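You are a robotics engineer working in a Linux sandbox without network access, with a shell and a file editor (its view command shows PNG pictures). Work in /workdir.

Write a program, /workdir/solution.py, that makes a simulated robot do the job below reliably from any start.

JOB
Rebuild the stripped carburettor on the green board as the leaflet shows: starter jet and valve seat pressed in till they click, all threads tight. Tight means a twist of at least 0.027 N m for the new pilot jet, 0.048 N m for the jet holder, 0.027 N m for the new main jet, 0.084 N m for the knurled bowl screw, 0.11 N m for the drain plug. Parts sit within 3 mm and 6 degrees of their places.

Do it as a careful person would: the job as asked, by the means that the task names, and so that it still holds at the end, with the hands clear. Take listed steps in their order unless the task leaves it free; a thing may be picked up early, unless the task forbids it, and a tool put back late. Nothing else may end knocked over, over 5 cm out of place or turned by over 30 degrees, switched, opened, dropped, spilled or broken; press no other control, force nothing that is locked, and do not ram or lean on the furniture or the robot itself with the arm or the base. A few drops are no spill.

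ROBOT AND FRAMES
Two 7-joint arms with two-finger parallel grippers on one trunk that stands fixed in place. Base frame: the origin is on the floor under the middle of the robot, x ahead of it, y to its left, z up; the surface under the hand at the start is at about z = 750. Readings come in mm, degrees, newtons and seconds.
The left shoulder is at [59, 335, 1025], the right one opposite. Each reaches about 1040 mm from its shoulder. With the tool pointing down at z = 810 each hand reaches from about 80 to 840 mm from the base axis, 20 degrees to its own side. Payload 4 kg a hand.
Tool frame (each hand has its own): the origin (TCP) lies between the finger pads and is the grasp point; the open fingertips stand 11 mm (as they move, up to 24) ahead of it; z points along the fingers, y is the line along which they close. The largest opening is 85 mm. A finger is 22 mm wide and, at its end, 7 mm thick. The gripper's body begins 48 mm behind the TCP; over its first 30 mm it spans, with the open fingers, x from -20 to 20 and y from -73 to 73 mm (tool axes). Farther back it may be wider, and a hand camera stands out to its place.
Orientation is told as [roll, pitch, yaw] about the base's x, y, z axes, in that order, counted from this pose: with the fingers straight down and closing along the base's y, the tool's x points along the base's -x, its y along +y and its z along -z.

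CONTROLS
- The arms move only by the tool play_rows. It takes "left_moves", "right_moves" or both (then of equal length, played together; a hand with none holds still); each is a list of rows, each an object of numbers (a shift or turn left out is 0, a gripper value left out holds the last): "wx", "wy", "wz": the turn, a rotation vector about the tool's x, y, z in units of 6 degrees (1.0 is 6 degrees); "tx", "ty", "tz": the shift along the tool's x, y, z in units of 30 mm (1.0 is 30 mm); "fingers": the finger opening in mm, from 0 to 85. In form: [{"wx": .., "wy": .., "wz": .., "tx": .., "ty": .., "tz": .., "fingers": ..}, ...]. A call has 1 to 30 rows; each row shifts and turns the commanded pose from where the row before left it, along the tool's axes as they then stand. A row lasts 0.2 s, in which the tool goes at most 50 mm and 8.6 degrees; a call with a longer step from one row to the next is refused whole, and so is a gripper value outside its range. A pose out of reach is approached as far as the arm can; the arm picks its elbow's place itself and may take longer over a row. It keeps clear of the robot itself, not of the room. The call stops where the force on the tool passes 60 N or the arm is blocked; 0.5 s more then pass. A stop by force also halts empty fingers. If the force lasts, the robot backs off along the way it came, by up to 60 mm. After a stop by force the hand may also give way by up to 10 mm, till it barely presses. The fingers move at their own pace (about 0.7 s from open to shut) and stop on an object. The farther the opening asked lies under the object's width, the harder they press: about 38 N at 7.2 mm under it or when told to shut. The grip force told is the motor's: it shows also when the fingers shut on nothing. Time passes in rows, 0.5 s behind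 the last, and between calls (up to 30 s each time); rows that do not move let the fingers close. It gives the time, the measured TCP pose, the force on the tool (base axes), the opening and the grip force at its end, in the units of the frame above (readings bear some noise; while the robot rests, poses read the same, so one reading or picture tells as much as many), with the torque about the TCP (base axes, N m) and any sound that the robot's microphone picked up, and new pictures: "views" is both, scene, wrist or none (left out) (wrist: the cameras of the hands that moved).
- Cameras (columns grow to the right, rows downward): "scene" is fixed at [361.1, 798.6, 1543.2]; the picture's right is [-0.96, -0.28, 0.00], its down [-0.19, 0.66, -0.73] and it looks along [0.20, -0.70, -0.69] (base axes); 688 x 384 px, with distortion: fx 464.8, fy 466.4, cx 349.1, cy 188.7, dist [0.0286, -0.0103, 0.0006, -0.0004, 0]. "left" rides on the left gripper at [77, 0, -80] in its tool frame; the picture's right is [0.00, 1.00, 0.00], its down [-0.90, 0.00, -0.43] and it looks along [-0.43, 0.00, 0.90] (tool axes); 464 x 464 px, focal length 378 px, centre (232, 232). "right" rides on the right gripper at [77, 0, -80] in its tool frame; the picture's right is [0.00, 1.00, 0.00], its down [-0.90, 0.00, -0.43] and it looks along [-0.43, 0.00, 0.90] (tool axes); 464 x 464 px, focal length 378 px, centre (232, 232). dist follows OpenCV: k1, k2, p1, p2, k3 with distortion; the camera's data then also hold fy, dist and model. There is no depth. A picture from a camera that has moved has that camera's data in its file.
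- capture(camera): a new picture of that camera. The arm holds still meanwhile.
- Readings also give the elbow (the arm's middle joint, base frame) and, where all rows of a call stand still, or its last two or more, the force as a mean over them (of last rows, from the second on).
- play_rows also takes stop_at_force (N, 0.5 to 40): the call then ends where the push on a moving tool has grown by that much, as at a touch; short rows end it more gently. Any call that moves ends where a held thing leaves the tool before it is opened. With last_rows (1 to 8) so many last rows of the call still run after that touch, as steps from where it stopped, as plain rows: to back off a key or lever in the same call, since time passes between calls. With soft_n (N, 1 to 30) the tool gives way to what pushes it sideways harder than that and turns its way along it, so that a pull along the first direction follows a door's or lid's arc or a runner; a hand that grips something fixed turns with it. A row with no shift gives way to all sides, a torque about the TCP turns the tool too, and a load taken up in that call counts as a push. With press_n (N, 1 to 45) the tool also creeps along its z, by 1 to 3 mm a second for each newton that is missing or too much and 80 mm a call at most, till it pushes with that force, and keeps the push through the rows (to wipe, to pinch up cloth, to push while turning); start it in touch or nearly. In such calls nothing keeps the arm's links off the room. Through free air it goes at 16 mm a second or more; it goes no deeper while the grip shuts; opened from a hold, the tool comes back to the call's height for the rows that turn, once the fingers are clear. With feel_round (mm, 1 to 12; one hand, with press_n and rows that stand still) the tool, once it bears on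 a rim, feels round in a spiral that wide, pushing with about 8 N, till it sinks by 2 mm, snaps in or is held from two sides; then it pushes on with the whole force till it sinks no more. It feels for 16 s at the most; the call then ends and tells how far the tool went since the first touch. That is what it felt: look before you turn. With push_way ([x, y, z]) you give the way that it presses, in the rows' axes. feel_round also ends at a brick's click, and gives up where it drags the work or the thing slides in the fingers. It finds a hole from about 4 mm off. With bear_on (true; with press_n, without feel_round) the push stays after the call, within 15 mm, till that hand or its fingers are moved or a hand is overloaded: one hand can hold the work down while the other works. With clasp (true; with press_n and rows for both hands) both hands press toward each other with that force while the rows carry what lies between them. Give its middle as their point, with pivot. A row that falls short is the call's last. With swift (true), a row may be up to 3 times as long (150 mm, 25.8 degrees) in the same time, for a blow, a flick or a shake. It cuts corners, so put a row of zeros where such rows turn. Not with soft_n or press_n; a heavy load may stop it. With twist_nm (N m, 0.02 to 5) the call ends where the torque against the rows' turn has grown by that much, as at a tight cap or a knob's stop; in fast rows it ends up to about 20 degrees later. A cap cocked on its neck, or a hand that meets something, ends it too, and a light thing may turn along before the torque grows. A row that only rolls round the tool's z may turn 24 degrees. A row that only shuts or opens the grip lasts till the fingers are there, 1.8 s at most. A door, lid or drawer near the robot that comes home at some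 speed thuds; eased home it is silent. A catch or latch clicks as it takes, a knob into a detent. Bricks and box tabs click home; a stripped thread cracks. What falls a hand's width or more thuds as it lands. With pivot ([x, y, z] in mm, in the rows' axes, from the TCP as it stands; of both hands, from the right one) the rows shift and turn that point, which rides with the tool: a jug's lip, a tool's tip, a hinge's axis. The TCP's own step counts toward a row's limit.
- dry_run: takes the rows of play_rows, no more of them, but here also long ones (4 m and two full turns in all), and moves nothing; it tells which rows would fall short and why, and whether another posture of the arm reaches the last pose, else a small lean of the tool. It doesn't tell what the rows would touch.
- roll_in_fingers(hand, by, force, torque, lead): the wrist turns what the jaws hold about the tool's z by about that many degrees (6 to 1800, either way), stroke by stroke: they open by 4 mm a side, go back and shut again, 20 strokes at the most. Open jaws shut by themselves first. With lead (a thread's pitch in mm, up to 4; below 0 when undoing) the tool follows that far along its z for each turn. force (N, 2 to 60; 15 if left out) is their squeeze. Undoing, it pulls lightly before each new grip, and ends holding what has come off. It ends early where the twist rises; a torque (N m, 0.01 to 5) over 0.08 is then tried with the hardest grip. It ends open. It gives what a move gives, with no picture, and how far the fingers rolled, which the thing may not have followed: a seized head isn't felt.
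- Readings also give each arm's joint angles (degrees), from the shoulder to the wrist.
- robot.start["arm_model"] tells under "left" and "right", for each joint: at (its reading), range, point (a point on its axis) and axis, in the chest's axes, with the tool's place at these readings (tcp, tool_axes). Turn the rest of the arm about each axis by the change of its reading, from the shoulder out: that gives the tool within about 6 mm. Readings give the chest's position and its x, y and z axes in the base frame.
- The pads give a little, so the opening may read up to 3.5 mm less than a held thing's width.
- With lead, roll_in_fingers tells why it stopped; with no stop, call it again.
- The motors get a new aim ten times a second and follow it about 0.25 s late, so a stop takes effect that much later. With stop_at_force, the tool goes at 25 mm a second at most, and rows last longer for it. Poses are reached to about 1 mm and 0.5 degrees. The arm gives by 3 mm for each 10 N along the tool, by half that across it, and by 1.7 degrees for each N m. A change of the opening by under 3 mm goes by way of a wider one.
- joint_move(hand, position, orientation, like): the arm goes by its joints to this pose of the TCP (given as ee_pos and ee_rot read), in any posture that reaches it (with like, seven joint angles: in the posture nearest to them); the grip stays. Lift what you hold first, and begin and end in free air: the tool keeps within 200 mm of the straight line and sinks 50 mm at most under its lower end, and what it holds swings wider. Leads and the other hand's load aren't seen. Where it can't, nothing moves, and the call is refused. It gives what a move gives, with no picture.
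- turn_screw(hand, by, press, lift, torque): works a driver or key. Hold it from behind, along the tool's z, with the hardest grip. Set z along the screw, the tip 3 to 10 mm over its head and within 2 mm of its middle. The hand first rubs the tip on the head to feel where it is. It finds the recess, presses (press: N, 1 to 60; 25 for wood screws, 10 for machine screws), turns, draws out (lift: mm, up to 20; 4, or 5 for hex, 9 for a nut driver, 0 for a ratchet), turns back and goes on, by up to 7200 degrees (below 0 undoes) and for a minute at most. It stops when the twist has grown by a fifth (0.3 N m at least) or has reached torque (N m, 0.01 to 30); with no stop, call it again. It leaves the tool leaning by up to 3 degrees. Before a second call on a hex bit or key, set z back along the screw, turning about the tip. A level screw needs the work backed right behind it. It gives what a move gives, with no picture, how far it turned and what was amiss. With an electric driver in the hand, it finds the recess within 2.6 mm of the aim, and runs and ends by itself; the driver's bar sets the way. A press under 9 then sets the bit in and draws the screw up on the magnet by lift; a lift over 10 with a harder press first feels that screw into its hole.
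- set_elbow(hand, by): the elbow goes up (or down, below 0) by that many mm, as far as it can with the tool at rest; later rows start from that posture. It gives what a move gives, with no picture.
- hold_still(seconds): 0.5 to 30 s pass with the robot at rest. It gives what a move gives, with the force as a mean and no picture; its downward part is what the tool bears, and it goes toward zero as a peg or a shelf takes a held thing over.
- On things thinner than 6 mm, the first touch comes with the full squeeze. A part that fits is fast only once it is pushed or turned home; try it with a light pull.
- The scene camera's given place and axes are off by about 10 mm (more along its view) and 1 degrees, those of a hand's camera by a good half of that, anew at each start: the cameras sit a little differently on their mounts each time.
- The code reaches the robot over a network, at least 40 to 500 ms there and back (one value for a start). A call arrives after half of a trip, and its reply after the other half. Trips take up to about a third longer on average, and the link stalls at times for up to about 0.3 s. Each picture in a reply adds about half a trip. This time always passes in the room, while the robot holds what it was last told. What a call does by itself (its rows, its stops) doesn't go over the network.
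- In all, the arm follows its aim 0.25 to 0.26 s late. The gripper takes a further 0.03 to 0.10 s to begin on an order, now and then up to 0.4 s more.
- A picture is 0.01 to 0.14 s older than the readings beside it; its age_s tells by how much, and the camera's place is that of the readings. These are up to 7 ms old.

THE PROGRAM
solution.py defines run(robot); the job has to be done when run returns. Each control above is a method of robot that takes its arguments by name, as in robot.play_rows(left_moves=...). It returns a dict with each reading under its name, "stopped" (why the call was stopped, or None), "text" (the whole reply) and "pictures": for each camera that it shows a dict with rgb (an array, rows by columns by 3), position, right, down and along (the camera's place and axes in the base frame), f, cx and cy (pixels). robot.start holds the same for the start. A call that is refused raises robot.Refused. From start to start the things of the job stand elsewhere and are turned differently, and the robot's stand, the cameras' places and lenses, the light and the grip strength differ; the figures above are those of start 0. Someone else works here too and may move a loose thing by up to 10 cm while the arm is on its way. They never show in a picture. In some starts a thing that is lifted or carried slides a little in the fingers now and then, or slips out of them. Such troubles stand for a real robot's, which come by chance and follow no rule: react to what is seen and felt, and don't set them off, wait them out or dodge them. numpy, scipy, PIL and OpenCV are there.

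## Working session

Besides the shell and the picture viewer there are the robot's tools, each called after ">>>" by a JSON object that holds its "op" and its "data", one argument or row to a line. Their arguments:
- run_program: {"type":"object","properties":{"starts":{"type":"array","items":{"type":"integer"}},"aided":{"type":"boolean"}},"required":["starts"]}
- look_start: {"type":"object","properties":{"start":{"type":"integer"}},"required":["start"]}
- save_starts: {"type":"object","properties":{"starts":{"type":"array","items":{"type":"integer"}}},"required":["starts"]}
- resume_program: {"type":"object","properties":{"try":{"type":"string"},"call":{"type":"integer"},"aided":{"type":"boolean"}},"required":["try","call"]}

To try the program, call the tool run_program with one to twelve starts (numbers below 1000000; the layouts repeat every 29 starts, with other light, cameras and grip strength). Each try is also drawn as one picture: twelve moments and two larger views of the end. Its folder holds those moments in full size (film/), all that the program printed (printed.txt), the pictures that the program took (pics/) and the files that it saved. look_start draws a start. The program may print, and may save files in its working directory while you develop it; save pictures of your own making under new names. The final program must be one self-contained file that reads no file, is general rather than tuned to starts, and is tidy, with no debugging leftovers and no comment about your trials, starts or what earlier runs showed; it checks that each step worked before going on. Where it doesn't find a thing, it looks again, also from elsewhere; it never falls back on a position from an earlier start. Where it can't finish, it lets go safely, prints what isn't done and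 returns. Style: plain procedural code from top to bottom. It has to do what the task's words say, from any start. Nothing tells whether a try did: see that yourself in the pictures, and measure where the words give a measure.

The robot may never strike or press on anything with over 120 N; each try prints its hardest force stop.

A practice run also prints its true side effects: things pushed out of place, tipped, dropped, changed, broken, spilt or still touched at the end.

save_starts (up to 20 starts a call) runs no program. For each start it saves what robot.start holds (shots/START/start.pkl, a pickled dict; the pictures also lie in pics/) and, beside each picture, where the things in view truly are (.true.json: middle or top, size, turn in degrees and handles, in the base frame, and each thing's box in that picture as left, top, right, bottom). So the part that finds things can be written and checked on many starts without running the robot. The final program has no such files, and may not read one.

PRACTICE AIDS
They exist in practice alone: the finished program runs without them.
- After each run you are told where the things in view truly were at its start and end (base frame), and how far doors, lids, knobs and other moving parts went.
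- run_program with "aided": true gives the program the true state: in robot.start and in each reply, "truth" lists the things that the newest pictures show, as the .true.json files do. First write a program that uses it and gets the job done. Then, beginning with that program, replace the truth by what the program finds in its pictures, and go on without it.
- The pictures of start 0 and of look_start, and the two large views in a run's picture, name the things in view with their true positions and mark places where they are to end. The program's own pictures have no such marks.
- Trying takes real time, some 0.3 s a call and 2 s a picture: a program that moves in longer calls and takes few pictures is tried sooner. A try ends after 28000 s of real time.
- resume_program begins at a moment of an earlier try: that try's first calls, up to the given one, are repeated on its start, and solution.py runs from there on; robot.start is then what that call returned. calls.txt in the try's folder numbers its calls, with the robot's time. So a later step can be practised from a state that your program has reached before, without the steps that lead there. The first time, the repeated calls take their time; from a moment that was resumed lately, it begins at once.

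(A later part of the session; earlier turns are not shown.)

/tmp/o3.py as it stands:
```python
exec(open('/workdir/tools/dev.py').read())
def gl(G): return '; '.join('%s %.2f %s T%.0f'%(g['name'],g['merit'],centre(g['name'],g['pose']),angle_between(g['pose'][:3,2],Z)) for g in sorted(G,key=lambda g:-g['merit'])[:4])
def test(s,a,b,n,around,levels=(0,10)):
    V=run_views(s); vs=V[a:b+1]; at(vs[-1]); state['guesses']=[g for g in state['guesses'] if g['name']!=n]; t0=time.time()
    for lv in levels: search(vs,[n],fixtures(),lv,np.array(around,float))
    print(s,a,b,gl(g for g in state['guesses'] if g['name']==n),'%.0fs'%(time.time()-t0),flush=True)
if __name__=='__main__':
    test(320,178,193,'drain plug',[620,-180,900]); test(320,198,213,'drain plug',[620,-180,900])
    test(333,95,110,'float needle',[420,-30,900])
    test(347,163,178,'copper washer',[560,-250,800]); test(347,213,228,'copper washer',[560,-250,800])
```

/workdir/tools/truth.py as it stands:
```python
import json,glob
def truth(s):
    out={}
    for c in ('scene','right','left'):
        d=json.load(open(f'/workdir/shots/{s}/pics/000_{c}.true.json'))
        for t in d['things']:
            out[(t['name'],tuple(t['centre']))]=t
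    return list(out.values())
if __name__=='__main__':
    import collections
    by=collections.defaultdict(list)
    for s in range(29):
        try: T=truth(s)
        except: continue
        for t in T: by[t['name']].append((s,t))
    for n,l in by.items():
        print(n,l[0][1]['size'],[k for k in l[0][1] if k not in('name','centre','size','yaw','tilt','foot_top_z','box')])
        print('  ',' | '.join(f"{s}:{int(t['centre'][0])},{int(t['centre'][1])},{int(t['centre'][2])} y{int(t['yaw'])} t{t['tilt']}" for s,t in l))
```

View /tmp/a.png

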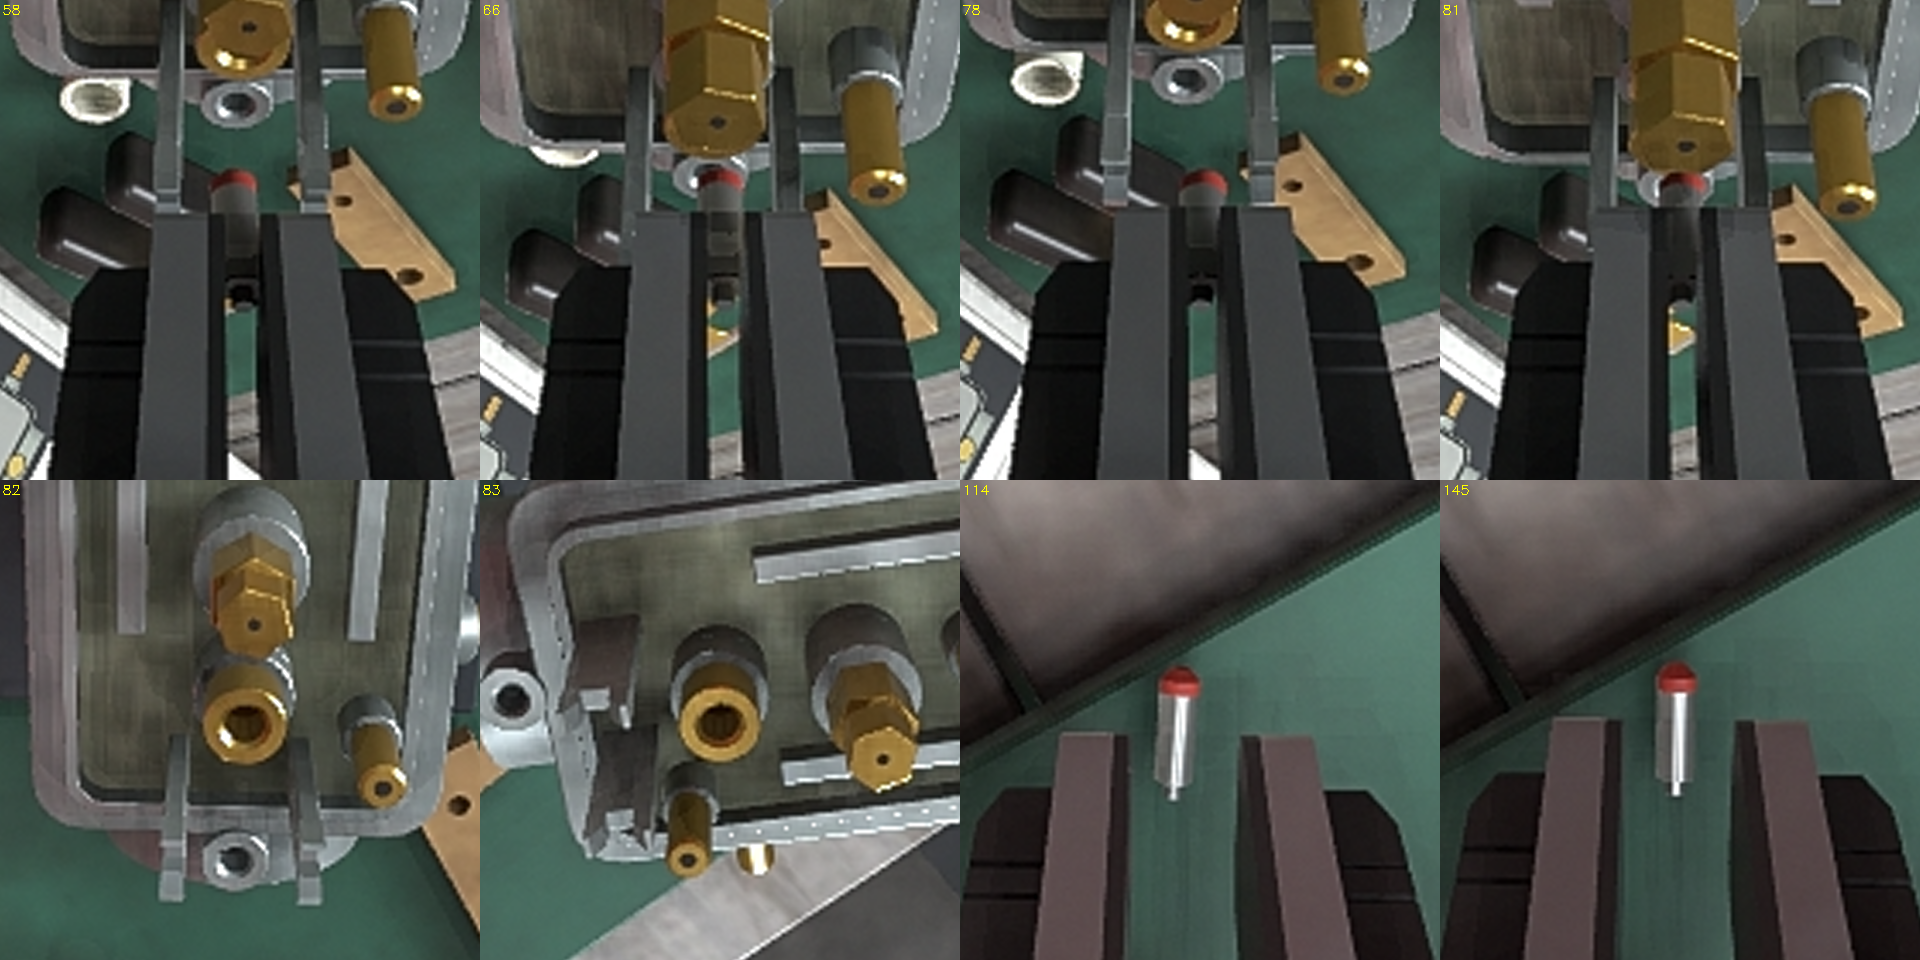

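```bash
cd /workdir; awk '($2>1140 && $2<1153) || ($2>1303 && $2<1315)' runs/033_start441/joints.txt | cut -c1-200; for s in 435 436 437 438 439 440 442 443 444; do echo == $s;  W=170 ./lg $s | sed -n '/TAKE float needle/,/seen.*float needle/p' | grep -vE "body #"; done
```

```text
left 1140.5 [747.9, 141.6, 814.9] [0.0, 19.5, 150.2] [10.2, 55.0, -5.6, 65.9, -1.6, 40.5, 18.2] 10.4 [-0.6, -0.3, 0.8] [0.01, 0.02, -0.04]
left 1141.4 [747.9, 141.7, 814.5] [0.0, 19.5, 150.2] [10.2, 55.1, -5.6, 65.9, -1.6, 40.5, 18.2] 10.4 [-0.1, 1.1, -0.1] [0.01, -0.03, 0.0]
left 1142.3 [748.4, 142.6, 814.5] [0.3, 19.9, 150.3] [9.6, 55.0, -6.0, 66.3, -1.9, 40.0, 18.7] 10.4 [0.1, 0.2, -0.7] [-0.03, 0.0, 0.02]
left 1145.8 [748.8, 144.4, 791.7] [0.3, 19.9, 150.3] [9.4, 56.8, -6.1, 66.9, -1.8, 37.5, 19.0] 10.4 [-0.4, 0.4, -0.3] [-0.02, 0.01, -0.03]
left 1146.9 [747.9, 141.9, 790.1] [-0.4, 19.8, 150.1] [10.3, 56.8, -5.4, 67.3, -1.5, 37.0, 18.3] 10.4 [-0.8, -0.7, -0.7] [-0.02, 0.03, -0.01]
left 1147.7 [748.3, 142.0, 789.2] [0.0, 19.5, 150.2] [10.1, 57.1, -5.6, 66.7, -1.6, 37.7, 18.5] 10.4 [-0.3, 0.3, 0.6] [-0.06, -0.03, -0.01]
left 1148.6 [747.4, 141.5, 790.6] [0.0, 19.5, 150.2] [10.2, 56.9, -5.6, 66.9, -1.6, 37.7, 18.4] 10.4 [0.4, -0.9, 0.5] [0.02, 0.0, 0.01]
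left 1149.8 [747.3, 141.1, 790.4] [0.2, 19.7, 150.6] [10.1, 56.8, -5.7, 67.1, -1.8, 37.3, 18.3] 0.0 [0.5, -0.4, 0.3] [0.0, 0.04, -0.01]
left 1303.2 [748.9, 140.4, 814.7] [0.1, 20.2, 150.1] [5.8, 55.8, -14.9, 66.2, 9.7, 39.8, 11.3] 10.6 [0.8, 0.6, -0.2] [0.04, 0.0, 0.01]
left 1304.1 [748.9, 140.6, 814.8] [0.1, 20.2, 150.1] [5.8, 55.8, -14.9, 66.2, 9.7, 39.8, 11.3] 10.6 [0.2, 0.2, 0.2] [0.03, 0.01, 0.04]
left 1307.7 [748.9, 142.1, 791.2] [0.1, 20.1, 150.1] [5.8, 57.6, -14.6, 67.1, 9.9, 37.2, 11.3] 10.6 [0.7, 0.2, -0.2] [0.0, -0.03, 0.01]
left 1308.6 [746.8, 139.6, 790.0] [-0.4, 20.1, 149.7] [6.3, 57.5, -14.2, 67.5, 10.2, 36.8, 11.1] 10.6 [0.3, -0.3, -0.1] [0.01, 0.01, 0.02]
left 1309.4 [747.9, 139.8, 788.7] [-0.3, 20.1, 149.7] [6.3, 57.7, -14.2, 67.2, 10.2, 36.9, 11.2] 10.6 [-0.9, 0.1, 0.2] [0.03, -0.03, 0.02]
left 1310.3 [747.3, 140.1, 789.9] [0.0, 20.4, 149.8] [5.8, 57.5, -14.6, 67.8, 10.0, 36.3, 11.4] 10.6 [-0.5, 0.0, 0.9] [0.0, 0.02, -0.02]
left 1312.5 [747.5, 140.3, 790.4] [0.0, 20.5, 149.8] [5.8, 57.5, -14.6, 67.8, 10.1, 36.2, 11.5] 0.0 [0.4, 1.3, 1.4] [0.01, -0.03, 0.01]
== 435
 681.2 TAKE float needle left hover 0.72 cost 5.4 lean 0 u 167 grip [2.2 0. 33.4] 
 688.4 grip #57 d [-0.4 0. 0.] tilt 0.0 m 0.58 w 4.6 g 24 None
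 693.1 grip #58 d [-0. 0.2 -0.1] tilt 0.0 m 0.71 0.44 0.38 0.35 w 4.6 g 23 None
 698.8 advance False foot [-15.1 0.4 17.3] F [-1.6 0.2 3.]
 699.6 grip #59 d [-0. 0.1 -0.1] tilt 0.0 m 0.65 0.40 0.42 0.48 w 4.6 g 24 None
 703.5 advance False foot [-15.2 0.3 14.7] F [-0.9 0.8 -0.1]
 703.5 release foot [-15.2 0.3 14.7] [-0.9 0.8 -0.1]
 709.8 seen #61 float needle merit 0.53 miss [0.1 -0. 0.2] tilt 0.4 yaw -2 None
== 436
 804.4 TAKE float needle left hover 0.34 cost 6.8 lean 0 u 230 grip [9.5 0. 33.4] -> relay [484.7 20.2 763.]
 810.4 grip #59 d [0.3 -0.2 0.1] tilt 0.0 m 0.38 w 4.8 g 26 None
 820.9 advance False foot [486.3 19.6 761.6] F [-0.5 0.7 4.8]
 820.9 release foot [-59.3 -128.5 -103.7] [-0.5 0.7 4.8]
 826.8 inspect #61 float needle -> float needle 0.69 [486.6 20.6 769.8] | true None
 830.5 TAKE float needle left hover 0.65 cost 5.6 lean 0 u 97 grip [-2.2 0. 33.4] 
 837.4 grip #63 d [-0.1 0.2 0.] tilt 0.0 m 0.54 w 5.0 g 26 None
 841.4 grip #64 d [0. 0. 0.3] tilt 0.0 m 0.63 0.61 0.43 0.42 w 5.0 g 25 None
 847.5 advance True foot [-14.7 0.3 17.] F [-0.1 0.5 0.3]
 848.3 grip #65 d [-0. 0.2 0.2] tilt 0.0 m 0.53 0.42 0.33 0.39 w 5.0 g 25 None
 853.8 advance False foot [-14.4 0.1 17.9] F [-2.3 0.7 4.1]
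 854.5 grip #66 d [-0.1 -0. 0.3] tilt 0.0 m 0.53 0.50 0.42 0.42 w 5.0 g 26 None
 859.9 advance False foot [-14.5 -0.6 17.1] F [0.6 0.8 2.6]
 860.7 grip #67 d [-0. 0. 0.2] tilt 0.0 m 0.54 0.46 0.35 0.31 w 5.0 g 26 None
 866.0 advance False foot [-15.3 0.5 17.1] F [-0.9 0.1 3.3]
 866.8 grip #68 d [-0.1 -0.1 0.3] tilt 0.0 m 0.51 0.38 0.35 0.38 w 5.0 g 26 None
 872.1 advance False foot [-14.8 -0.1 15.] F [0.6 0. -0.9]
 872.1 release foot [-14.8 -0.1 15.] [0.6 0. -0.9]
 878.2 seen #70 float needle merit 0.57 miss [0.1 -0.2 0.3] tilt 0.3 yaw -4 None
== 437
 818.4 TAKE float needle right hover 0.61 cost 6.0 lean 0 u 163 grip [2.2 0. 33.4] 
 824.8 grip #62 d [-0.5 0.2 0.1] tilt 0.0 m 0.51 w 4.6 g 30 None
 830.6 grip #63 d [-0.2 0.1 0.4] tilt 0.0 m 0.59 0.42 0.32 0.39 w 4.6 g 31 None
 837.3 advance False foot [-13.8 -0. 16.] F [-0.4 0.7 1.6]
 838.4 grip #64 d [0. 0.1 0.3] tilt 0.0 m 0.62 0.36 0.35 0.31 w 4.6 g 31 None
 842.8 HEARD pop
 842.8 advance False foot [-15.4 -1. 15.4] F [-2. 1.3 1.1]
 842.8 release foot [-15.4 -1. 15.4] [-2. 1.3 1.1]
 850.7 seen #66 float needle merit 0.49 miss [0.2 0.1 1.1] tilt 0.3 yaw 1 None
== 438
 885.7 TAKE float needle left hover 0.52 cost 5.9 lean 0 u 213 grip [-2.2 0. 33.4] 
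 893.2 grip #68 d [-1. 0. -0.1] tilt 0.0 m 0.56 w 5.0 g 19 None
 900.4 grip #69 d [0.1 -0. 0.3] tilt 0.0 m 0.45 0.44 0.39 0.33 w 5.0 g 19 None
 906.6 advance False foot [-15. -0.1 16.8] F [-0.9 0.8 4.]
 907.6 grip #70 d [-0.3 -0.1 0.3] tilt 0.0 m 0.50 0.46 0.40 0.32 w 5.0 g 18 None
 914.2 advance True foot [-15.5 0.2 16.7] F [0.1 1.1 1.3]
 915.1 grip #71 d [-0.1 -0. 0.4] tilt 0.0 m 0.47 0.46 0.41 0.30 w 5.0 g 18 None
 921.1 advance False foot [-14.4 -0. 16.9] F [-0.3 0. 2.]
 922.1 grip #72 d [-0.3 -0. 0.3] tilt 0.0 m 0.48 0.41 0.34 0.33 w 5.0 g 19 None
 925.6 advance False foot [-15.5 -0.8 14.5] F [1. -1. 0.6]
 925.6 release foot [-15.5 -0.8 14.5] [1. -1. 0.6]
 932.5 seen #74 float needle merit 0.48 miss [0.1 0. 1.] tilt 0.2 yaw -5 None
== 439
 800.1 TAKE float needle left hover 0.70 cost 5.6 lean 0 u 167 grip [-2.2 0. 33.4] 
 806.1 grip #65 d [-0.7 0.1 -0.] tilt 0.0 m 0.75 w 5.0 g 25 None
 810.4 grip #66 d [-0.3 -0.1 0.1] tilt 0.0 m 0.66 0.58 0.47 0.46 w 5.0 g 24 None
 815.6 advance False foot [-15.5 0.3 14.4] F [0.1 -0.5 -0.1]
 815.6 release foot [-15.5 0.3 14.4] [0.1 -0.5 -0.1]
 821.1 seen #68 float needle merit 0.53 miss [-0.1 -0.1 0.1] tilt 0.4 yaw 0 None
== 440
 741.5 TAKE float needle right hover 0.68 cost 11.5 lean 20 u 302 grip [6.1 0. 35.] 
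 748.5 PRINT Trouble with the float needle: the fingers did not get it.
 769.7 inspect #62 float needle -> | true None
 781.7 inspect #64 float needle -> | true None
 790.0 inspect #66 float needle -> | true None
 795.5 inspect #68 float needle -> | true None
 809.4 inspect #70 float needle -> | true None
 822.3 inspect #72 float needle -> | true None
 865.3 survey (300,) 16
 865.3 search #88 (0,) float needle 0.38 [461.6 135.1 752.4] T90
 880.5 inspect #90 float needle -> float needle 0.31 [461.5 134.9 752.5] T90 | true None
 889.5 inspect #92 float needle -> | true None
 903.3 inspect #94 float needle -> | true None
 943.1 TAKE float needle right hover 0.49 cost 11.2 lean 0 u 310 grip [-6.8 -7.6 22.9] -> relay [483.1 -47.1 765.4]
 949.3 grip #96 d [0.7 0.1 0.1] tilt 0.0 m 0.36 w 4.5 g 40 None
 961.5 advance True foot [483.1 -46.8 763.5] F [-0.4 -0.9 -0.1]
 961.5 release foot [25.3 175.4 -101.8] [-0.4 -0.9 -0.1]
 967.4 inspect #98 float needle -> float needle 0.30 [489.6 -51.2 764.3] T90 | true None
 974.6 inspect #100 float needle -> | true None
 999.5 TAKE float needle left hover 0.45 cost 7.9 lean 60 u 98 grip [3.7 0. 34.] -> relay [485. -54.9 763.]
1006.6 grip #102 d [0.1 0. 0.] tilt 0.0 m 0.27 w 4.9 g 40 None
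1017.8 advance False foot [484. -54.8 760.5] F [-1.3 0.7 4.]
1017.8 release foot [21.4 182.4 -104.8] [-1.3 0.7 4.]
1026.3 inspect #104 float needle -> float needle 0.64 [483. -55.3 769.9] | true None
1031.0 TAKE float needle left hover 0.63 cost 5.8 lean 0 u 43 grip [2.2 0. 33.4] 
1037.4 grip #106 d [-0.2 -0.1 0.] tilt 0.0 m 0.48 w 4.6 g 39 None
1044.4 grip #107 d [-0.2 0.3 0.] tilt 0.0 m 0.63 0.43 0.40 0.40 w 4.6 g 39 None
1050.4 advance True foot [-15.4 0.2 17.5] F [-0.8 0.3 0.3]
1051.2 grip #108 d [0.1 0.3 0.] tilt 0.0 m 0.71 0.38 0.22 0.35 w 4.6 g 39 None
1056.8 advance False foot [-15.1 0.5 15.1] F [-0.1 0.7 -0.5]
1056.8 release foot [-15.1 0.5 15.1] [-0.1 0.7 -0.5]
1062.9 seen #110 float needle merit 0.46 miss [0.2 0.1 0.2] tilt 0.1 yaw 1 None
== 442
 954.9 TAKE float needle left hover 0.63 cost 5.7 lean 0 u 182 grip [2.2 0. 33.4] 
 964.6 grip #68 d [-0.3 -0.1 0.] tilt 0.0 m 0.67 w 4.7 g 36 None
 971.9 grip #69 d [-0.2 0. 0.3] tilt 0.0 m 0.66 0.50 0.45 0.46 w 4.7 g 35 None
 980.3 advance False foot [-15.2 0.6 14.2] F [0.2 -1.1 0.1]
 980.3 release foot [-15.2 0.6 14.2] [0.2 -1.1 0.1]
 988.6 seen #71 float needle merit 0.54 miss [0.1 0.2 0.6] tilt 0.0 yaw -2 None
== 443
 834.8 TAKE float needle left hover 0.70 cost 6.0 lean 0 u 170 grip [-2.2 0. 33.4] 
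 842.4 grip #64 d [-0.2 -0.2 -0.] tilt 0.0 m 0.63 w 4.6 g 24 None
 848.0 grip #65 d [0.4 -0. 0.4] tilt 0.0 m 0.61 0.54 0.52 0.53 w 4.6 g 24 None
 854.1 advance False foot [-15. -0. 14.3] F [-0.7 0.1 -0.7]
 854.1 release foot [-15. -0. 14.3] [-0.7 0.1 -0.7]
 860.4 seen #67 float needle merit 0.52 miss [-0.1 0.1 0.9] tilt 0.1 yaw -0 None
== 444
 851.7 TAKE float needle right hover 0.60 cost 7.6 lean 0 u 322 grip [-2.2 0. 33.4] 
 857.2 grip #73 d [0.1 -0.4 -0.] tilt 0.0 m 0.60 w 4.8 g 30 None
 867.5 grip #74 d [-0.2 -0. 0.2] tilt 0.0 m 0.53 0.47 0.50 0.34 w 4.8 g 29 None
 873.2 advance False foot [-15.3 1.6 17.7] F [-1.1 -1.5 3.4]
 873.9 grip #75 d [-0.2 -0.1 0.2] tilt 0.0 m 0.58 0.37 0.45 0.35 w 4.8 g 29 None
 879.1 advance False foot [-15.5 0.5 14.1] F [-0.4 -0.2 0.7]
 879.1 release foot [-15.5 0.5 14.1] [-0.4 -0.2 0.7]
 885.6 seen #77 float needle merit 0.52 miss [-0.1 0.2 0.5] tilt 0.1 yaw -3 None
```

```bash
cd /workdir; cat tools/dev.py; cat /tmp/o4.py; ls runs | sed 's/_start.*//' | uniq -c | tail -12; df -h /workdir | tail -1
```

```text
import time,sys,glob,pickle,json,os
sys.path.insert(0,'/workdir/tools')
for _f in sorted(glob.glob('/workdir/src/[0-9]*.py')): exec(compile(open(_f).read(),_f,'exec'))
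from vw import tile
from truth import truth
np.set_printoptions(suppress=True,precision=2,linewidth=200)
class FakeRobot:
    def __init__(s,n): s.start=pickle.load(open(f'/workdir/shots/{n%29}/start.pkl','rb'))
def fake(n=0): begin(FakeRobot(n))
def load(path):
    P=pickle.load(open(path,'rb'))
    for h in HANDS: state['offsets'][h]=[]
    for rep in range(2):
        V=[dict(make_view(p,p['hand'],p['tool'] if 'tool' in p else frame(*p['tcp']),p['w']),name=p.get('name')) for p in P]
    return V
def draw(view,items,centre=None,half=40,s=5,others=(),text=None):
    if centre is None:
        centre=apply(items[0][1],np.vstack([b['corners'] for b in items[0][0]['solids']]).mean(0))
    c=project(view,centre) if len(centre)==3 else np.array(centre,float)
    M=np.array([[s,0,(half-c[0])*s],[0,s,(half-c[1])*s]],float)
    im=cv2.warpAffine((view['rgb'][...,::-1]*255).astype(np.uint8),M,(int(2*half*s),)*2,flags=cv2.INTER_CUBIC)
    for shape,pose in items:
        e=shown_edges(view,shape,pose,others)
        for q in project(view,apply(pose,e[:,:3])):
            cv2.circle(im,tuple(int(v*16) for v in (M@np.r_[q,1])),14,(255,0,255),-1,cv2.LINE_AA,4)
    if text: cv2.putText(im,text,(2,14),0,.45,(0,255,255))
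    return im
def mounts0():
    fake(0); state['mount']['left']=np.array([2.3,2.8,-0.1,0.27,-0.43,-0.06]); state['mount']['right']=np.array([5.2,1.1,-2.4,0.27,0.11,-0.2])
def opt(name,f,d,vs,pose,spread=[2,2,1,.01,.01,10],steps=(1,.5,.25),first=(8,5,3,2,1.5),reach=(1.5,)):
    d=np.array(d,float)
    pose,m=fit_pose(vs,f(d),pose,spread,first)
    for step in steps:
      for rep in range(2):
        for k in range(len(d)):
            for s in(-step,step):
                d2=d.copy(); d2[k]+=s
                p2,m2=fit_pose(vs,f(d2),pose,spread,reach)
                if m2>m+3e-4: d,pose,m=d2,p2,m2
    print(name,d,pose[:3,3],yaw_of(pose),angle_between(pose[:3,2],Z),round(m,2))
    return d,pose
def fitdims(name,f,d,vs,pose,spread,dspread,reaches=(8,5,3,2,1.5,1.5)):
    vs=[v for v in vs if len(shown_edges(v,f(np.array(d,float)),pose))>12]
    """Gauss-Newton on dimensions and pose; edge rows must keep their count under small changes"""
    d=np.array(d,float); d0=d.copy(); ch=np.zeros(6); sp=np.r_[spread,dspread]
    for reach in reaches:
        sh=f(d); sh['edges']=np.c_[sh['edges'],np.arange(len(sh['edges']))]; P=nudged(pose,ch)
        F=[]
        for v in vs:
            e=shown_edges(v,sh,P); F.append((e[:,14].astype(int),e[:,13],*find_edges(v,e,P,reach)))
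        def miss(E,P): return np.concatenate([((project(v,apply(P,E[q[0],:3]))-q[2])*q[3]).sum(1) for v,q in zip(vs,F)])
        m=miss(sh['edges'],P); J=[(miss(sh['edges'],nudged(pose,ch+c))-m)/.01 for c in .01*np.eye(6)]
        for k in range(len(d)):
            for s in(1e-4,-1e-4):
                E=f(d+s*np.eye(len(d))[k])['edges']
                if len(E)==len(sh['edges']) and abs(E[:,:3]-sh['edges'][:,:3]).max()<.01: J.append((miss(E,P)-m)/s); break
            else: J.append(0*m); print('stuck',k)
        J=np.array(J).T; L=np.concatenate([q[1] for q in F]); S=np.concatenate([q[4] for q in F]); x=np.zeros(len(sp))
        for _ in range(4):
            w=np.sqrt(L)*S/(1+((m+J@x)/(reach/3))**2)
            x=np.linalg.solve(J.T*w@J+np.diag(sp**-2.),-np.r_[ch,d-d0]*sp**-2.-J.T@(w*m))
        ch+=x[:6]; d+=x[6:]
    P=nudged(pose,ch); print(name,d,P[:3,3],'yaw %.1f tilt %.1f'%(yaw_of(P),angle_between(P[:3,2],Z)),'match %.2f'%fit_pose(vs,f(d),P,spread,(1.5,))[1])
    return d,P
def run_views(d):
    d=sorted(glob.glob(f'/workdir/runs/*_start{d}'))[-1] if isinstance(d,int) else '/workdir/runs/'+d
    D=pickle.load(open(d+'/data.pkl','rb')); fake(0); P=D['pics']
    chest=np.array(D['start']['chest position']); state['shoulder']={h:chest+[59.,335.*SIDE[h],0] for h in HANDS}
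    tiny=np.zeros((4,4,3),np.uint8)
    for p in P: make_view(dict(p,rgb=tiny),p['hand'],p['tool'],p['w'])
    class Lazy:
        def __len__(s): return len(P)+1
        def __getitem__(s,i):
            if isinstance(i,slice): return [s[k] for k in range(*i.indices(len(s)))]
            p=P[i-1]; v=dict(make_view(dict(p,rgb=cv2.imdecode(p['png'],1)),p['hand'],p['tool'],p['w']),p=p); state['offsets'][p['hand']].pop(); return v
    L=Lazy(); L.P=[None]+P
    return L
def at(v):
    p=v['p']; state.update(body=p['body'],board=p['board'],mount=p['mount'],held=p['held'],fitted=p['fitted'],guesses=list(p['guesses'])); return v
exec(open('/tmp/o3.py').read().split("if __name__")[0])
def test2(s,a,b,n,levels=(0,),around=None):
    V=run_views(s); vs=V[a:b+1]; at(vs[-1]); state['guesses']=[g for g in state['guesses'] if g['name']!=n]; t0=time.time()
    for lv in levels: search(vs,[n],fixtures(),lv,None if around is None else np.array(around,float))
    print(s,a,b,gl(g for g in state['guesses'] if g['name']==n),'%.0fs'%(time.time()-t0),flush=True)
if __name__=='__main__':
  if sys.argv[1]=='a':
    test2(372,3,18,'float needle'); test2(372,67,82,'float needle'); test2(372,93,112,'float needle',(0,10))
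  else:
    test2(355,34,39,'first screw',(0,10),[651,-111,967]); test2(355,44,59,'first screw'); test2(355,102,121,'first screw',(0,10))
     12 022
      9 023
      9 024
      6 025
      2 026
     12 027
     12 028
     12 029
      1 030
      9 031
      8 032
     10 033
/dev/vda        252G  7.8G   74G  10% /
```

```bash
cd /workdir; for s in 435 436 437 438 439 440 442 443 444; do echo == $s;  W=250 ./lg $s | grep -E "strokes|pressed|seen|HEARD (pop|crack|thud)|STOP|PRINT|end real" | sed -E 's/ None$//; s/#[0-9]+ //' | awk '/strokes/{n=split($0,a," "); s=a[1]" "a[2]" "a[3]" n="n-5" ..."; for(i=n-6;i<=n;i++) s=s" "a[i]; print s; next}{print}' | cut -c1-120; done | head -330
```

```text
== 435
 121.7 pressed starter jet 8 True (([-20.3, -25.3, 21.8]), ([-2.1, -0.9, 7.2]))
 125.6 seen starter jet merit 0.65 miss [-0.1 0.5 -0.7] tilt 0.3 yaw -6
367.7 strokes True n=35 ... 67 67 67 20!(0.00) 8!(-0.08) total 2188
 372.2 seen pilot jet merit 0.58 miss [0.2 0.2 -1.5] tilt 0.1 yaw 3
 408.6 pressed valve seat 8 True (([-9. , 1.8, 19.]), ([-1.7, 1.3, 8.4]))
 413.4 seen valve seat merit 0.69 miss [-0.1 -0. 0.3] tilt 0.0 yaw 2
542.4 strokes True n=9 ... 300 300 300 155!(0.02) 1!(0.00) total 2164
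 547.4 seen jet holder merit 0.55 miss [0.1 -0.1 -0.3] tilt 0.5 yaw 45
666.9 strokes True n=9 ... 300 300 300 156!(-0.01) 2!(0.08) total 2166
 671.2 seen main jet merit 0.51 miss [0. -0. 0.1] tilt 0.4 yaw 34
 709.8 seen float needle merit 0.53 miss [0.1 -0. 0.2] tilt 0.4 yaw -2
 750.0 seen jet baffle merit 0.70 miss [-0. 0.2 0.5] tilt 0.6 yaw 2
 794.1 seen twin float merit 0.56 miss [0. -0.5 0.4] tilt 0.9 yaw -0
 840.7 seen gasket merit 0.59 miss [0.2 -0.4 -0.4] tilt 1.0 yaw -0
 881.5 seen float bowl merit 0.56 miss [-0.5 -0.2 0.7] tilt 0.2 yaw 0
1022.7 strokes True n=9 ... 300(-0.04) 300 300 128!(-0.04) 7!(-0.05) total 2236
1027.0 seen first screw merit 0.60 miss [-0.1 0. -0.2] tilt 0.4 yaw 5
1223.2 strokes True n=9 ... 300 300(0.04) 300 106!(-0.01) 6!(-0.08) total 2213
1227.6 seen second screw merit 0.64 miss [0.2 0.2 -0.2] tilt 0.4 yaw -5
1259.3 seen copper washer merit 0.72 miss [-0.2 -0.3 1.1] tilt 0.4 yaw 2
1375.5 strokes True n=8 ... 300 300 300 117!(-0.19) 6!(-0.17) total 1832
1379.8 seen drain plug merit 0.53 miss [0.7 -0.2 -0.5] tilt 1.0 yaw 13
1417.1 seen intake collar merit 0.68 miss [-0.3 0.1 0.5] tilt 0.4 yaw 0
1426.1 PRINT The carburettor is rebuilt.
1426.1 end real 2706 cpu 103 pics 134
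== 436
 111.3 pressed starter jet 8 True (([-20. , -25.4, 22.1]), ([-2.7, -0.9, 6.8]))
 116.0 seen starter jet merit 0.67 miss [0.1 0.5 -0.2] tilt 0.3 yaw -6
390.6 strokes True n=35 ... 66 67 67 32!(0.00) 5!(-0.05) total 2185
 394.1 seen pilot jet merit 0.61 miss [-0.1 -0.1 -0.4] tilt 0.3 yaw -3
 429.5 HEARD pop
 441.2 pressed valve seat 8 True (([-7.3, -0.6, 19.]), ([-1.8, -0.7, 8.]))
 450.5 pressed valve seat 14 True (([-9. , 0.8, 19.1]), ([-4.2, -3.3, 13.5]))
 460.9 pressed valve seat 22 True (([-7.9, -0.5, 19.]), ([-6.3, -4.7, 22.8]))
 465.8 seen valve seat merit 0.70 miss [0. 0.2 0.1] tilt 0.3 yaw -2
 477.1 pressed valve seat 10 True (([-9.8, -0. , 18.9]), ([-2.5, -2.5, 9.4]))
 489.0 pressed starter jet 10 True (([-20.8, -24.6, 21.9]), ([-1.8, -1.7, 10.4]))
646.3 strokes True n=9 ... 300 301 301 276!(0.02) 2!(0.05) total 2308
 650.5 seen jet holder merit 0.72 miss [0.1 0.1 -0.2] tilt 0.5 yaw 3
779.5 strokes True n=9 ... 300(-0.05) 300 300 133!(0.01) 1!(0.04) total 2166
 783.4 seen main jet merit 0.57 miss [0.1 0. -0.1] tilt 0.2 yaw 27
 878.2 seen float needle merit 0.57 miss [0.1 -0.2 0.3] tilt 0.3 yaw -4
 910.6 seen jet baffle merit 0.75 miss [0.2 -0.2 -0.6] tilt 0.2 yaw 0
 952.8 seen twin float merit 0.61 miss [0.4 -0.7 0.] tilt 1.4 yaw -0
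1002.9 seen gasket merit 0.57 miss [0.1 0.3 0.4] tilt 0.5 yaw 0
1045.4 seen float bowl merit 0.66 miss [0.4 0.4 0.5] tilt 0.2 yaw 0
1190.7 strokes True n=9 ... 301 301 300 129!(-0.03) 5!(-0.09) total 2236
1194.8 seen first screw merit 0.70 miss [-0.1 -0.1 -0.3] tilt 0.8 yaw 8
1339.5 strokes True n=9 ... 300 300 300 117!(-0.06) 5!(-0.06) total 2223
1343.9 seen second screw merit 0.58 miss [0.1 -0.1 0.3] tilt 0.3 yaw -3
1388.0 seen copper washer merit 0.81 miss [0.1 -0.2 0.8] tilt 0.9 yaw 2
1500.2 strokes True n=8 ... 301 300 300 96!(-0.13) 5!(-0.16) total 1832
1504.4 seen drain plug merit 0.57 miss [-0.3 -0.1 0.5] tilt 0.7 yaw -5
1540.3 seen intake collar merit 0.70 miss [-0.4 -0.4 0.8] tilt 0.7 yaw -2
1548.0 PRINT The carburettor is rebuilt.
1548.0 end real 2886 cpu 108 pics 136
== 437
 167.3 pressed starter jet 8 True (([-21.9, -23.8, 21.6]), ([-2.4, -0.5, 8.1]))
 173.6 seen starter jet merit 0.56 miss [-0.2 0.4 -0.6] tilt 0.3 yaw -1
451.4 strokes True n=35 ... 66 66 66 29!(-0.01) 3!(-0.02) total 2172
 456.5 seen pilot jet merit 0.64 miss [0.2 0. -0.7] tilt 0.4 yaw 2
 510.5 pressed valve seat 8 True (([-8.9, 1.6, 18.7]), ([-1.1, -0.6, 7.]))
 516.0 seen valve seat merit 0.69 miss [-0. -0.1 0.] tilt 0.4 yaw -1
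654.0 strokes True n=9 ... 300 300 301 156!(0.02) 3!(0.05) total 2163
 659.0 seen jet holder merit 0.68 miss [0.1 -0.1 -0.1] tilt 0.7 yaw 1
797.7 strokes True n=9 ... 300(0.06) 300 300(0.05) 160!(-0.01) 2!(0.02) total 2165
 802.5 seen main jet merit 0.53 miss [0.2 0.2 -0.6] tilt 0.2 yaw 50
 842.8 HEARD pop
 850.7 seen float needle merit 0.49 miss [0.2 0.1 1.1] tilt 0.3 yaw 1
 863.3 pressed float needle 10 True (([-14.3, 1.1, 25.3]), ([-1.7, -0.1, 10.6]))
 914.9 seen jet baffle merit 0.71 miss [-0.3 0.3 0.1] tilt 0.4 yaw 5
 973.8 seen twin float merit 0.55 miss [0. 0.1 -0.1] tilt 0.2 yaw 1
1015.7 seen gasket merit 0.64 miss [0.2 0.1 0.3] tilt 1.4 yaw 0
1066.4 seen float bowl merit 0.62 miss [-0.6 0.1 0.4] tilt 0.4 yaw -0
1230.8 strokes True n=9 ... 300 300 300(-0.04) 111!(-0.05) 8!(-0.08) total 2218
1235.4 seen first screw merit 0.59 miss [-0.3 0. -0.3] tilt 0.6 yaw 3
1398.2 strokes True n=9 ... 301 300 300(-0.05) 123!(-0.03) 6!(-0.01) total 2231
1403.3 seen second screw merit 0.67 miss [0. -0.1 -0.1] tilt 0.3 yaw 3
1437.0 seen copper washer merit 0.77 miss [0.2 -0.2 0.2] tilt 0.4 yaw 1
1573.7 strokes True n=8 ... 300 300 300 121!(-0.16) 4!(-0.20) total 1830
1578.7 seen drain plug merit 0.57 miss [-0.2 -0.1 -0.1] tilt 2.0 yaw 30
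1619.1 seen intake collar merit 0.72 miss [-0.9 -0.4 -0.] tilt 0.3 yaw 0
1628.0 PRINT The carburettor is rebuilt.
1628.0 end real 2874 cpu 99 pics 129
== 438
 213.8 pressed starter jet 8 True (([-20.3, -25.5, 22.3]), ([-1.6, 2.5, 9.]))
 218.4 seen starter jet merit 0.63 miss [-0.2 0.1 -0.9] tilt 0.4 yaw 4
533.2 strokes True n=40 ... 65 8!(-0.05) 66 7!(0.03) 29!(0.00) total 2395
 537.9 seen pilot jet merit 0.65 miss [0.1 0.1 -0.5] tilt 0.3 yaw -3
 588.0 pressed valve seat 8 True (([-8.8, -0.4, 19.6]), ([-1. , 1.8, 7.9]))
 593.2 seen valve seat merit 0.72 miss [-0.1 0.1 0.3] tilt 0.2 yaw 4
730.7 strokes True n=9 ... 300(0.05) 300 300 133!(0.01) 2!(0.03) total 2166
 735.3 seen jet holder merit 0.70 miss [0.2 0.1 -0.5] tilt 0.3 yaw 27
871.3 strokes True n=9 ... 301 300 300 134!(0.07) 1!(0.12) total 2167
 875.8 seen main jet merit 0.54 miss [0.2 -0.1 -0.3] tilt 0.4 yaw 30
 932.5 seen float needle merit 0.48 miss [0.1 0. 1.] tilt 0.2 yaw -5
 969.7 seen jet baffle merit 0.70 miss [0.7 0.4 -0.3] tilt 0.6 yaw -1
1015.9 seen twin float merit 0.58 miss [0.2 0.3 -0.2] tilt 1.3 yaw 0
1062.0 seen gasket merit 0.59 miss [-0.6 0.5 1.3] tilt 1.2 yaw -0
1107.4 seen float bowl merit 0.65 miss [-0.2 -0. 0.5] tilt 0.0 yaw 0
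1298.7 strokes True n=12 ... 128!(-0.02) 300 300 14!(-0.01) 3!(0.01) total 2846
1303.0 seen first screw merit 0.71 miss [0.2 0. 0.1] tilt 0.8 yaw -0
1485.8 strokes True n=11 ... 300 300(0.04) 301(0.08) 3!(-0.01) 4!(0.00) total 2709
1490.0 seen second screw merit 0.54 miss [0.2 -0.3 0.1] tilt 0.5 yaw 4
1544.0 seen copper washer merit 0.63 miss [0.2 0.5 0.4] tilt 0.3 yaw 2
1672.4 strokes True n=8 ... 300 300 300 97!(-0.12) 6!(0.05) total 1832
1676.8 seen drain plug merit 0.50 miss [-0.1 -0.2 -0.3] tilt 0.3 yaw 3
1715.7 seen intake collar merit 0.72 miss [-0.9 0.1 0.4] tilt 0.2 yaw -2
1724.7 PRINT The carburettor is rebuilt.
1724.7 end real 3044 cpu 94 pics 139
== 439
 164.3 pressed starter jet 8 True (([-20.7, -24.7, 22.1]), ([-2.6, 0.4, 8.1]))
 168.4 seen starter jet merit 0.64 miss [0.1 0.4 -0.5] tilt 0.1 yaw -3
414.8 strokes True n=35 ... 66 66 66(-0.04) 34!(-0.02) 18!(-0.04) total 2178
 419.1 seen pilot jet merit 0.67 miss [0.2 -0. -0.3] tilt 0.4 yaw 2
 449.7 HEARD pop
 461.3 pressed valve seat 8 True (([-9.8, -1.6, 19.4]), ([-0.9, 0.5, 7.2]))
 471.9 pressed valve seat 14 True (([-9.7, -1.4, 19.2]), ([-4.7, 1.4, 14.2]))
 482.8 pressed valve seat 22 True (([-8.8, -1.7, 19.3]), ([-3.7, 1.8, 21.5]))
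 487.8 seen valve seat merit 0.69 miss [0. 0.1 0.] tilt 0.2 yaw -4
 499.4 pressed valve seat 10 True (([-8.8, -0.6, 19.4]), ([-2.4, 1.1, 9.5]))
 509.9 pressed starter jet 10 True (([-19.9, -24.7, 22.4]), ([-1.1, 1.7, 8.7]))
644.3 strokes True n=9 ... 300 300(0.07) 301 133!(-0.03) 2!(0.06) total 2167
 648.6 seen jet holder merit 0.75 miss [0.1 0.1 -0.2] tilt 0.4 yaw 14
782.3 strokes True n=9 ... 300(-0.05) 300 300 133!(0.02) 2!(0.13) total 2166
 785.8 seen main jet merit 0.57 miss [0.1 -0.1 -0.5] tilt 0.4 yaw 14
 821.1 seen float needle merit 0.53 miss [-0.1 -0.1 0.1] tilt 0.4 yaw 0
 855.9 seen jet baffle merit 0.76 miss [-0.1 -0.7 -0.2] tilt 0.5 yaw 2
 893.6 seen twin float merit 0.59 miss [0.1 -0.5 0.5] tilt 1.6 yaw -0
 941.0 seen gasket merit 0.62 miss [-0.1 -0.3 1.2] tilt 1.6 yaw 0
 981.7 seen float bowl merit 0.66 miss [-0.3 0.7 0.1] tilt 0.4 yaw -0
1137.1 strokes True n=9 ... 299 300 300 119!(-0.05) 8!(0.02) total 2228
1141.2 seen first screw merit 0.70 miss [0.1 -0.3 0.] tilt 0.3 yaw -4
1290.7 strokes True n=9 ... 300 300 300 104!(-0.01) 6!(-0.04) total 2212
1294.8 seen second screw merit 0.60 miss [0.3 -0.2 -0.2] tilt 0.4 yaw 3
1332.5 seen copper washer merit 0.80 miss [-0.1 -0.5 0.7] tilt 0.7 yaw 1
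1456.6 strokes True n=8 ... 300 300 300 95!(-0.17) 5!(-0.18) total 1831
1460.7 seen drain plug merit 0.56 miss [-0.4 -0.1 -0.5] tilt 0.5 yaw 40
1494.3 seen intake collar merit 0.70 miss [-0.3 -0.5 1.8] tilt 0.6 yaw 1
1504.2 PRINT The carburettor is rebuilt.
1504.2 end real 2849 cpu 78 pics 133
== 440
 147.2 pressed starter jet 8 True (([-20.9, -24.7, 22.2]), ([-3. , 1. , 9.3]))
 151.5 seen starter jet merit 0.63 miss [-0.1 0.3 -0.5] tilt 0.0 yaw -0
408.4 strokes True n=35 ... 67 67 67 22!(-0.04) 2!(-0.08) total 2184
 412.7 seen pilot jet merit 0.67 miss [0.1 0.1 -0.3] tilt 0.3 yaw -3
 454.4 pressed valve seat 8 True (([-10. , 1.4, 19.3]), ([-2.6, 1.6, 8.2]))
 459.3 seen valve seat merit 0.71 miss [-0.1 0. 0.5] tilt 0.3 yaw -1
591.0 strokes True n=9 ... 300 300 300 131!(0.00) 2!(0.04) total 2164
 595.3 seen jet holder merit 0.67 miss [0.1 0. -0.2] tilt 0.2 yaw 27
718.3 strokes True n=9 ... 301[F6] 300 301 133!(0.08) 2!(0.12) total 2167
 722.5 seen main jet merit 0.54 miss [0.1 0.2 -0.7] tilt 0.1 yaw 32
 748.5 PRINT Trouble with the float needle: the fingers did not get it.
1062.9 seen float needle merit 0.46 miss [0.2 0.1 0.2] tilt 0.1 yaw 1
1093.7 seen jet baffle merit 0.71 miss [-0.8 -0.1 -0.2] tilt 0.3 yaw 3
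1135.9 seen twin float merit 0.61 miss [-0. 0.5 -0.1] tilt 1.0 yaw -0
1181.1 seen gasket merit 0.71 miss [0. -0.4 0.4] tilt 1.3 yaw 0
1221.9 seen float bowl merit 0.64 miss [-0.2 0.9 0.9] tilt 0.4 yaw 0
1365.9 strokes True n=9 ... 300 300 300 114!(-0.04) 5!(-0.03) total 2220
1370.3 seen first screw merit 0.60 miss [-0. -0.1 0.8] tilt 0.7 yaw 4
1514.5 strokes True n=9 ... 300 300 300 105!(-0.04) 5!(-0.06) total 2211
1518.8 seen second screw merit 0.70 miss [-0. 0. -0.4] tilt 0.6 yaw 5
1558.6 seen copper washer merit 0.83 miss [-0.5 0.2 1.1] tilt 0.3 yaw -3
1687.0 strokes True n=8 ... 300 301 300 96!(-0.14) 5!(-0.23) total 1833
1690.8 seen drain plug merit 0.49 miss [-0.3 0.1 0.1] tilt 1.4 yaw -0
1735.8 seen intake collar merit 0.69 miss [0.6 -0.5 0.8] tilt 0.9 yaw -2
1745.7 PRINT The carburettor is rebuilt.
1745.7 end real 3070 cpu 167 pics 173
== 442
 243.1 pressed starter jet 8 True (([-20.1, -24.7, 22.4]), ([-3.7, 1.5, 9.5]))
 248.9 seen starter jet merit 0.63 miss [0. 0.3 -0.4] tilt 0.2 yaw -5
568.1 strokes True n=35 ... 66 66 66 28!(-0.03) 3!(-0.02) total 2164
 573.9 seen pilot jet merit 0.71 miss [0.1 -0.1 -0.4] tilt 0.3 yaw 1
 624.9 pressed valve seat 8 True (([-8.2, 1.4, 19.5]), ([-1.7, 0.2, 8.3]))
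 631.9 seen valve seat merit 0.74 miss [-0.1 0.1 -0.1] tilt 0.5 yaw 5
783.9 strokes True n=9 ... 300 300(0.04) 301 130!(-0.02) 2!(0.06) total 2164
 789.6 seen jet holder merit 0.76 miss [-0. 0.1 -0.1] tilt 0.3 yaw 44
932.7 strokes True n=9 ... 300 300 300 134!(-0.02) 2!(0.07) total 2167
 938.5 seen main jet merit 0.56 miss [-0. 0.1 0.1] tilt 0.1 yaw 39
 988.6 seen float needle merit 0.54 miss [0.1 0.2 0.6] tilt 0.0 yaw -2
1045.8 seen jet baffle merit 0.72 miss [0.4 -0.5 -0.2] tilt 0.5 yaw 2
1102.3 seen twin float merit 0.61 miss [-0.1 -0.8 0.1] tilt 0.8 yaw 0
1171.5 seen gasket merit 0.62 miss [0.2 0.3 -0.1] tilt 1.7 yaw -0
1234.1 seen float bowl merit 0.62 miss [1. 0.5 -0.1] tilt 0.5 yaw -0
1427.6 strokes True n=9 ... 300 300(-0.04) 300 130!(-0.05) 6!(0.02) total 2238
1433.7 seen first screw merit 0.68 miss [-0.1 0.1 0.2] tilt 0.7 yaw -7
1624.4 strokes True n=9 ... 300 300(-0.04) 300 106!(-0.04) 7!(-0.09) total 2214
1630.0 seen second screw merit 0.68 miss [0.1 -0.4 0.1] tilt 0.4 yaw 5
1686.1 seen copper washer merit 0.83 miss [0. 0.2 0.7] tilt 0.5 yaw -1
1846.2 strokes True n=8 ... 300(-0.04) 300 300 96!(-0.16) 4!(-0.19) total 1830
1852.2 seen drain plug merit 0.57 miss [0. 0.3 -0.3] tilt 1.0 yaw 14
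1906.8 seen intake collar merit 0.67 miss [-0.5 0.1 0.5] tilt 0.3 yaw -1
1918.0 PRINT The carburettor is rebuilt.
1918.0 end real 3089 cpu 85 pics 138
== 443
 134.2 pressed starter jet 8 True (([-20.5, -24.2, 21.5]), ([-2.3, -1.6, 9.4]))
 138.8 seen starter jet merit 0.63 miss [-0.2 0.4 -1.] tilt 0.4 yaw -1
388.9 strokes True n=35 ... 66 66 67(-0.04) 31!(-0.04) 10!(-0.02) total 2186
 393.1 seen pilot jet merit 0.61 miss [0.1 -0.1 -0.4] tilt 0.3 yaw -1
 435.7 HEARD pop
 448.2 pressed valve seat 8 True (([-8.7, -1.6, 19.]), ([0. , -0.4, 6.]))
 459.9 pressed valve seat 14 True (([-8.8, -1.3, 18.9]), ([-3.7, 2.6, 15.4]))
 472.1 pressed valve seat 22 True (([-9. , -0.4, 18.9]), ([-4.8, 3.9, 22.2]))
 477.5 seen valve seat merit 0.78 miss [-0.1 0.1 -0.1] tilt 0.3 yaw -1
 490.5 pressed valve seat 10 True (([-8.9, -1.9, 19.]), ([-2.3, 1.7, 9.4]))
 504.2 pressed starter jet 10 True (([-21.2, -24.7, 22.2]), ([-1.7, 1.1, 9.4]))
643.2 strokes True n=9 ... 300 300 300 132!(-0.01) 2!(0.07) total 2164
 647.2 seen jet holder merit 0.74 miss [0.3 -0.1 -0.4] tilt 0.1 yaw 28
814.7 strokes True n=9 ... 300 300 300 134!(0.09) 2!(0.04) total 2167
 819.0 seen main jet merit 0.55 miss [-0.2 -0.3 0.5] tilt 0.1 yaw 25
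 860.4 seen float needle merit 0.52 miss [-0.1 0.1 0.9] tilt 0.1 yaw -0
 897.8 seen jet baffle merit 0.77 miss [0.5 0. -0.2] tilt 0.6 yaw -1
 952.5 seen twin float merit 0.56 miss [-0.2 0.6 0.7] tilt 1.3 yaw -0
1008.6 seen gasket merit 0.59 miss [0.4 -0.2 0.5] tilt 1.5 yaw 0
1054.7 seen float bowl merit 0.57 miss [0.3 0.4 0.7] tilt 0.8 yaw -0
1207.8 strokes True n=9 ... 300 300 300 121!(-0.02) 6!(-0.04) total 2228
1212.5 seen first screw merit 0.70 miss [0.1 0.1 0.1] tilt 0.8 yaw -3
1366.8 strokes True n=9 ... 300 300 300 127!(-0.07) 7!(-0.07) total 2235
1371.4 seen second screw merit 0.65 miss [-0. -0. 0.1] tilt 0.7 yaw -5
1405.4 seen copper washer merit 0.68 miss [0.1 -0.3 1.] tilt 0.6 yaw -2
1530.6 strokes True n=8 ... 301 300 300 96!(-0.12) 5!(-0.19) total 1832
1534.9 seen drain plug merit 0.50 miss [-0.2 -0. -0.] tilt 0.2 yaw -3
1574.0 seen intake collar merit 0.70 miss [-0.3 -0.1 1.6] tilt 0.3 yaw -1
1583.0 PRINT The carburettor is rebuilt.
1583.0 end real 2897 cpu 81 pics 131
== 444
 143.6 pressed starter jet 8 True (([-20.3, -24.6, 21.9]), ([-0.6, 0. , 8.9]))
 147.3 seen starter jet merit 0.61 miss [0.1 0.4 -0.7] tilt 0.3 yaw 3
440.9 strokes True n=35 ... 66 66 66 17!(-0.02) 4!(0.00) total 2164
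 444.8 seen pilot jet merit 0.67 miss [0.1 0.1 -0.3] tilt 0.3 yaw -0
 499.7 pressed valve seat 8 True (([-9.9, 0.5, 19.4]), ([-2.3, 1.6, 7.9]))
 504.2 seen valve seat merit 0.65 miss [0.2 0. 0.5] tilt 0.5 yaw -7
636.0 strokes True n=9 ... 300 300(-0.05) 300 133!(0.01) 2!(0.03) total 2167
 640.1 seen jet holder merit 0.73 miss [0.2 0.1 -0.2] tilt 0.2 yaw -2
833.5 strokes True n=9 ... 300 300 300 131!(0.05) 2!(0.10) total 2164
 837.5 seen main jet merit 0.56 miss [-0. -0. -0.3] tilt 0.4 yaw 0
 885.6 seen float needle merit 0.52 miss [-0.1 0.2 0.5] tilt 0.1 yaw -3
 922.4 seen jet baffle merit 0.74 miss [0. -0.1 -0.1] tilt 0.6 yaw 2
 971.6 seen twin float merit 0.57 miss [0.3 -0.1 -0.6] tilt 0.9 yaw 0
1017.1 seen gasket merit 0.65 miss [0.1 -0.1 0.7] tilt 2.5 yaw -0
1054.4 seen float bowl merit 0.66 miss [0.1 0.3 0.] tilt 0.7 yaw -0
1203.7 strokes True n=9 ... 300 300 300 112!(-0.01) 6!(-0.05) total 2218
1207.8 seen first screw merit 0.69 miss [0.1 -0.3 -0.5] tilt 0.5 yaw 7
1349.9 strokes True n=9 ... 300 300 300(-0.05) 109!(-0.07) 7!(-0.03) total 2216
1354.0 seen second screw merit 0.64 miss [0.3 -0.2 -0.6] tilt 0.5 yaw 7
1388.3 seen copper washer merit 0.74 miss [0.3 -0.6 0.9] tilt 0.8 yaw 3
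1505.2 strokes True n=8 ... 300 301 300 97!(-0.14) 5!(-0.10) total 1832
1509.3 seen drain plug merit 0.55 miss [-0.5 -0.3 0.4] tilt 1.3 yaw 28
1547.2 seen intake collar merit 0.73 miss [0.2 0.3 0.5] tilt 0.6 yaw 0
1556.8 PRINT The carburettor is rebuilt.
1556.8 end real 2922 cpu 99 pics 141
```

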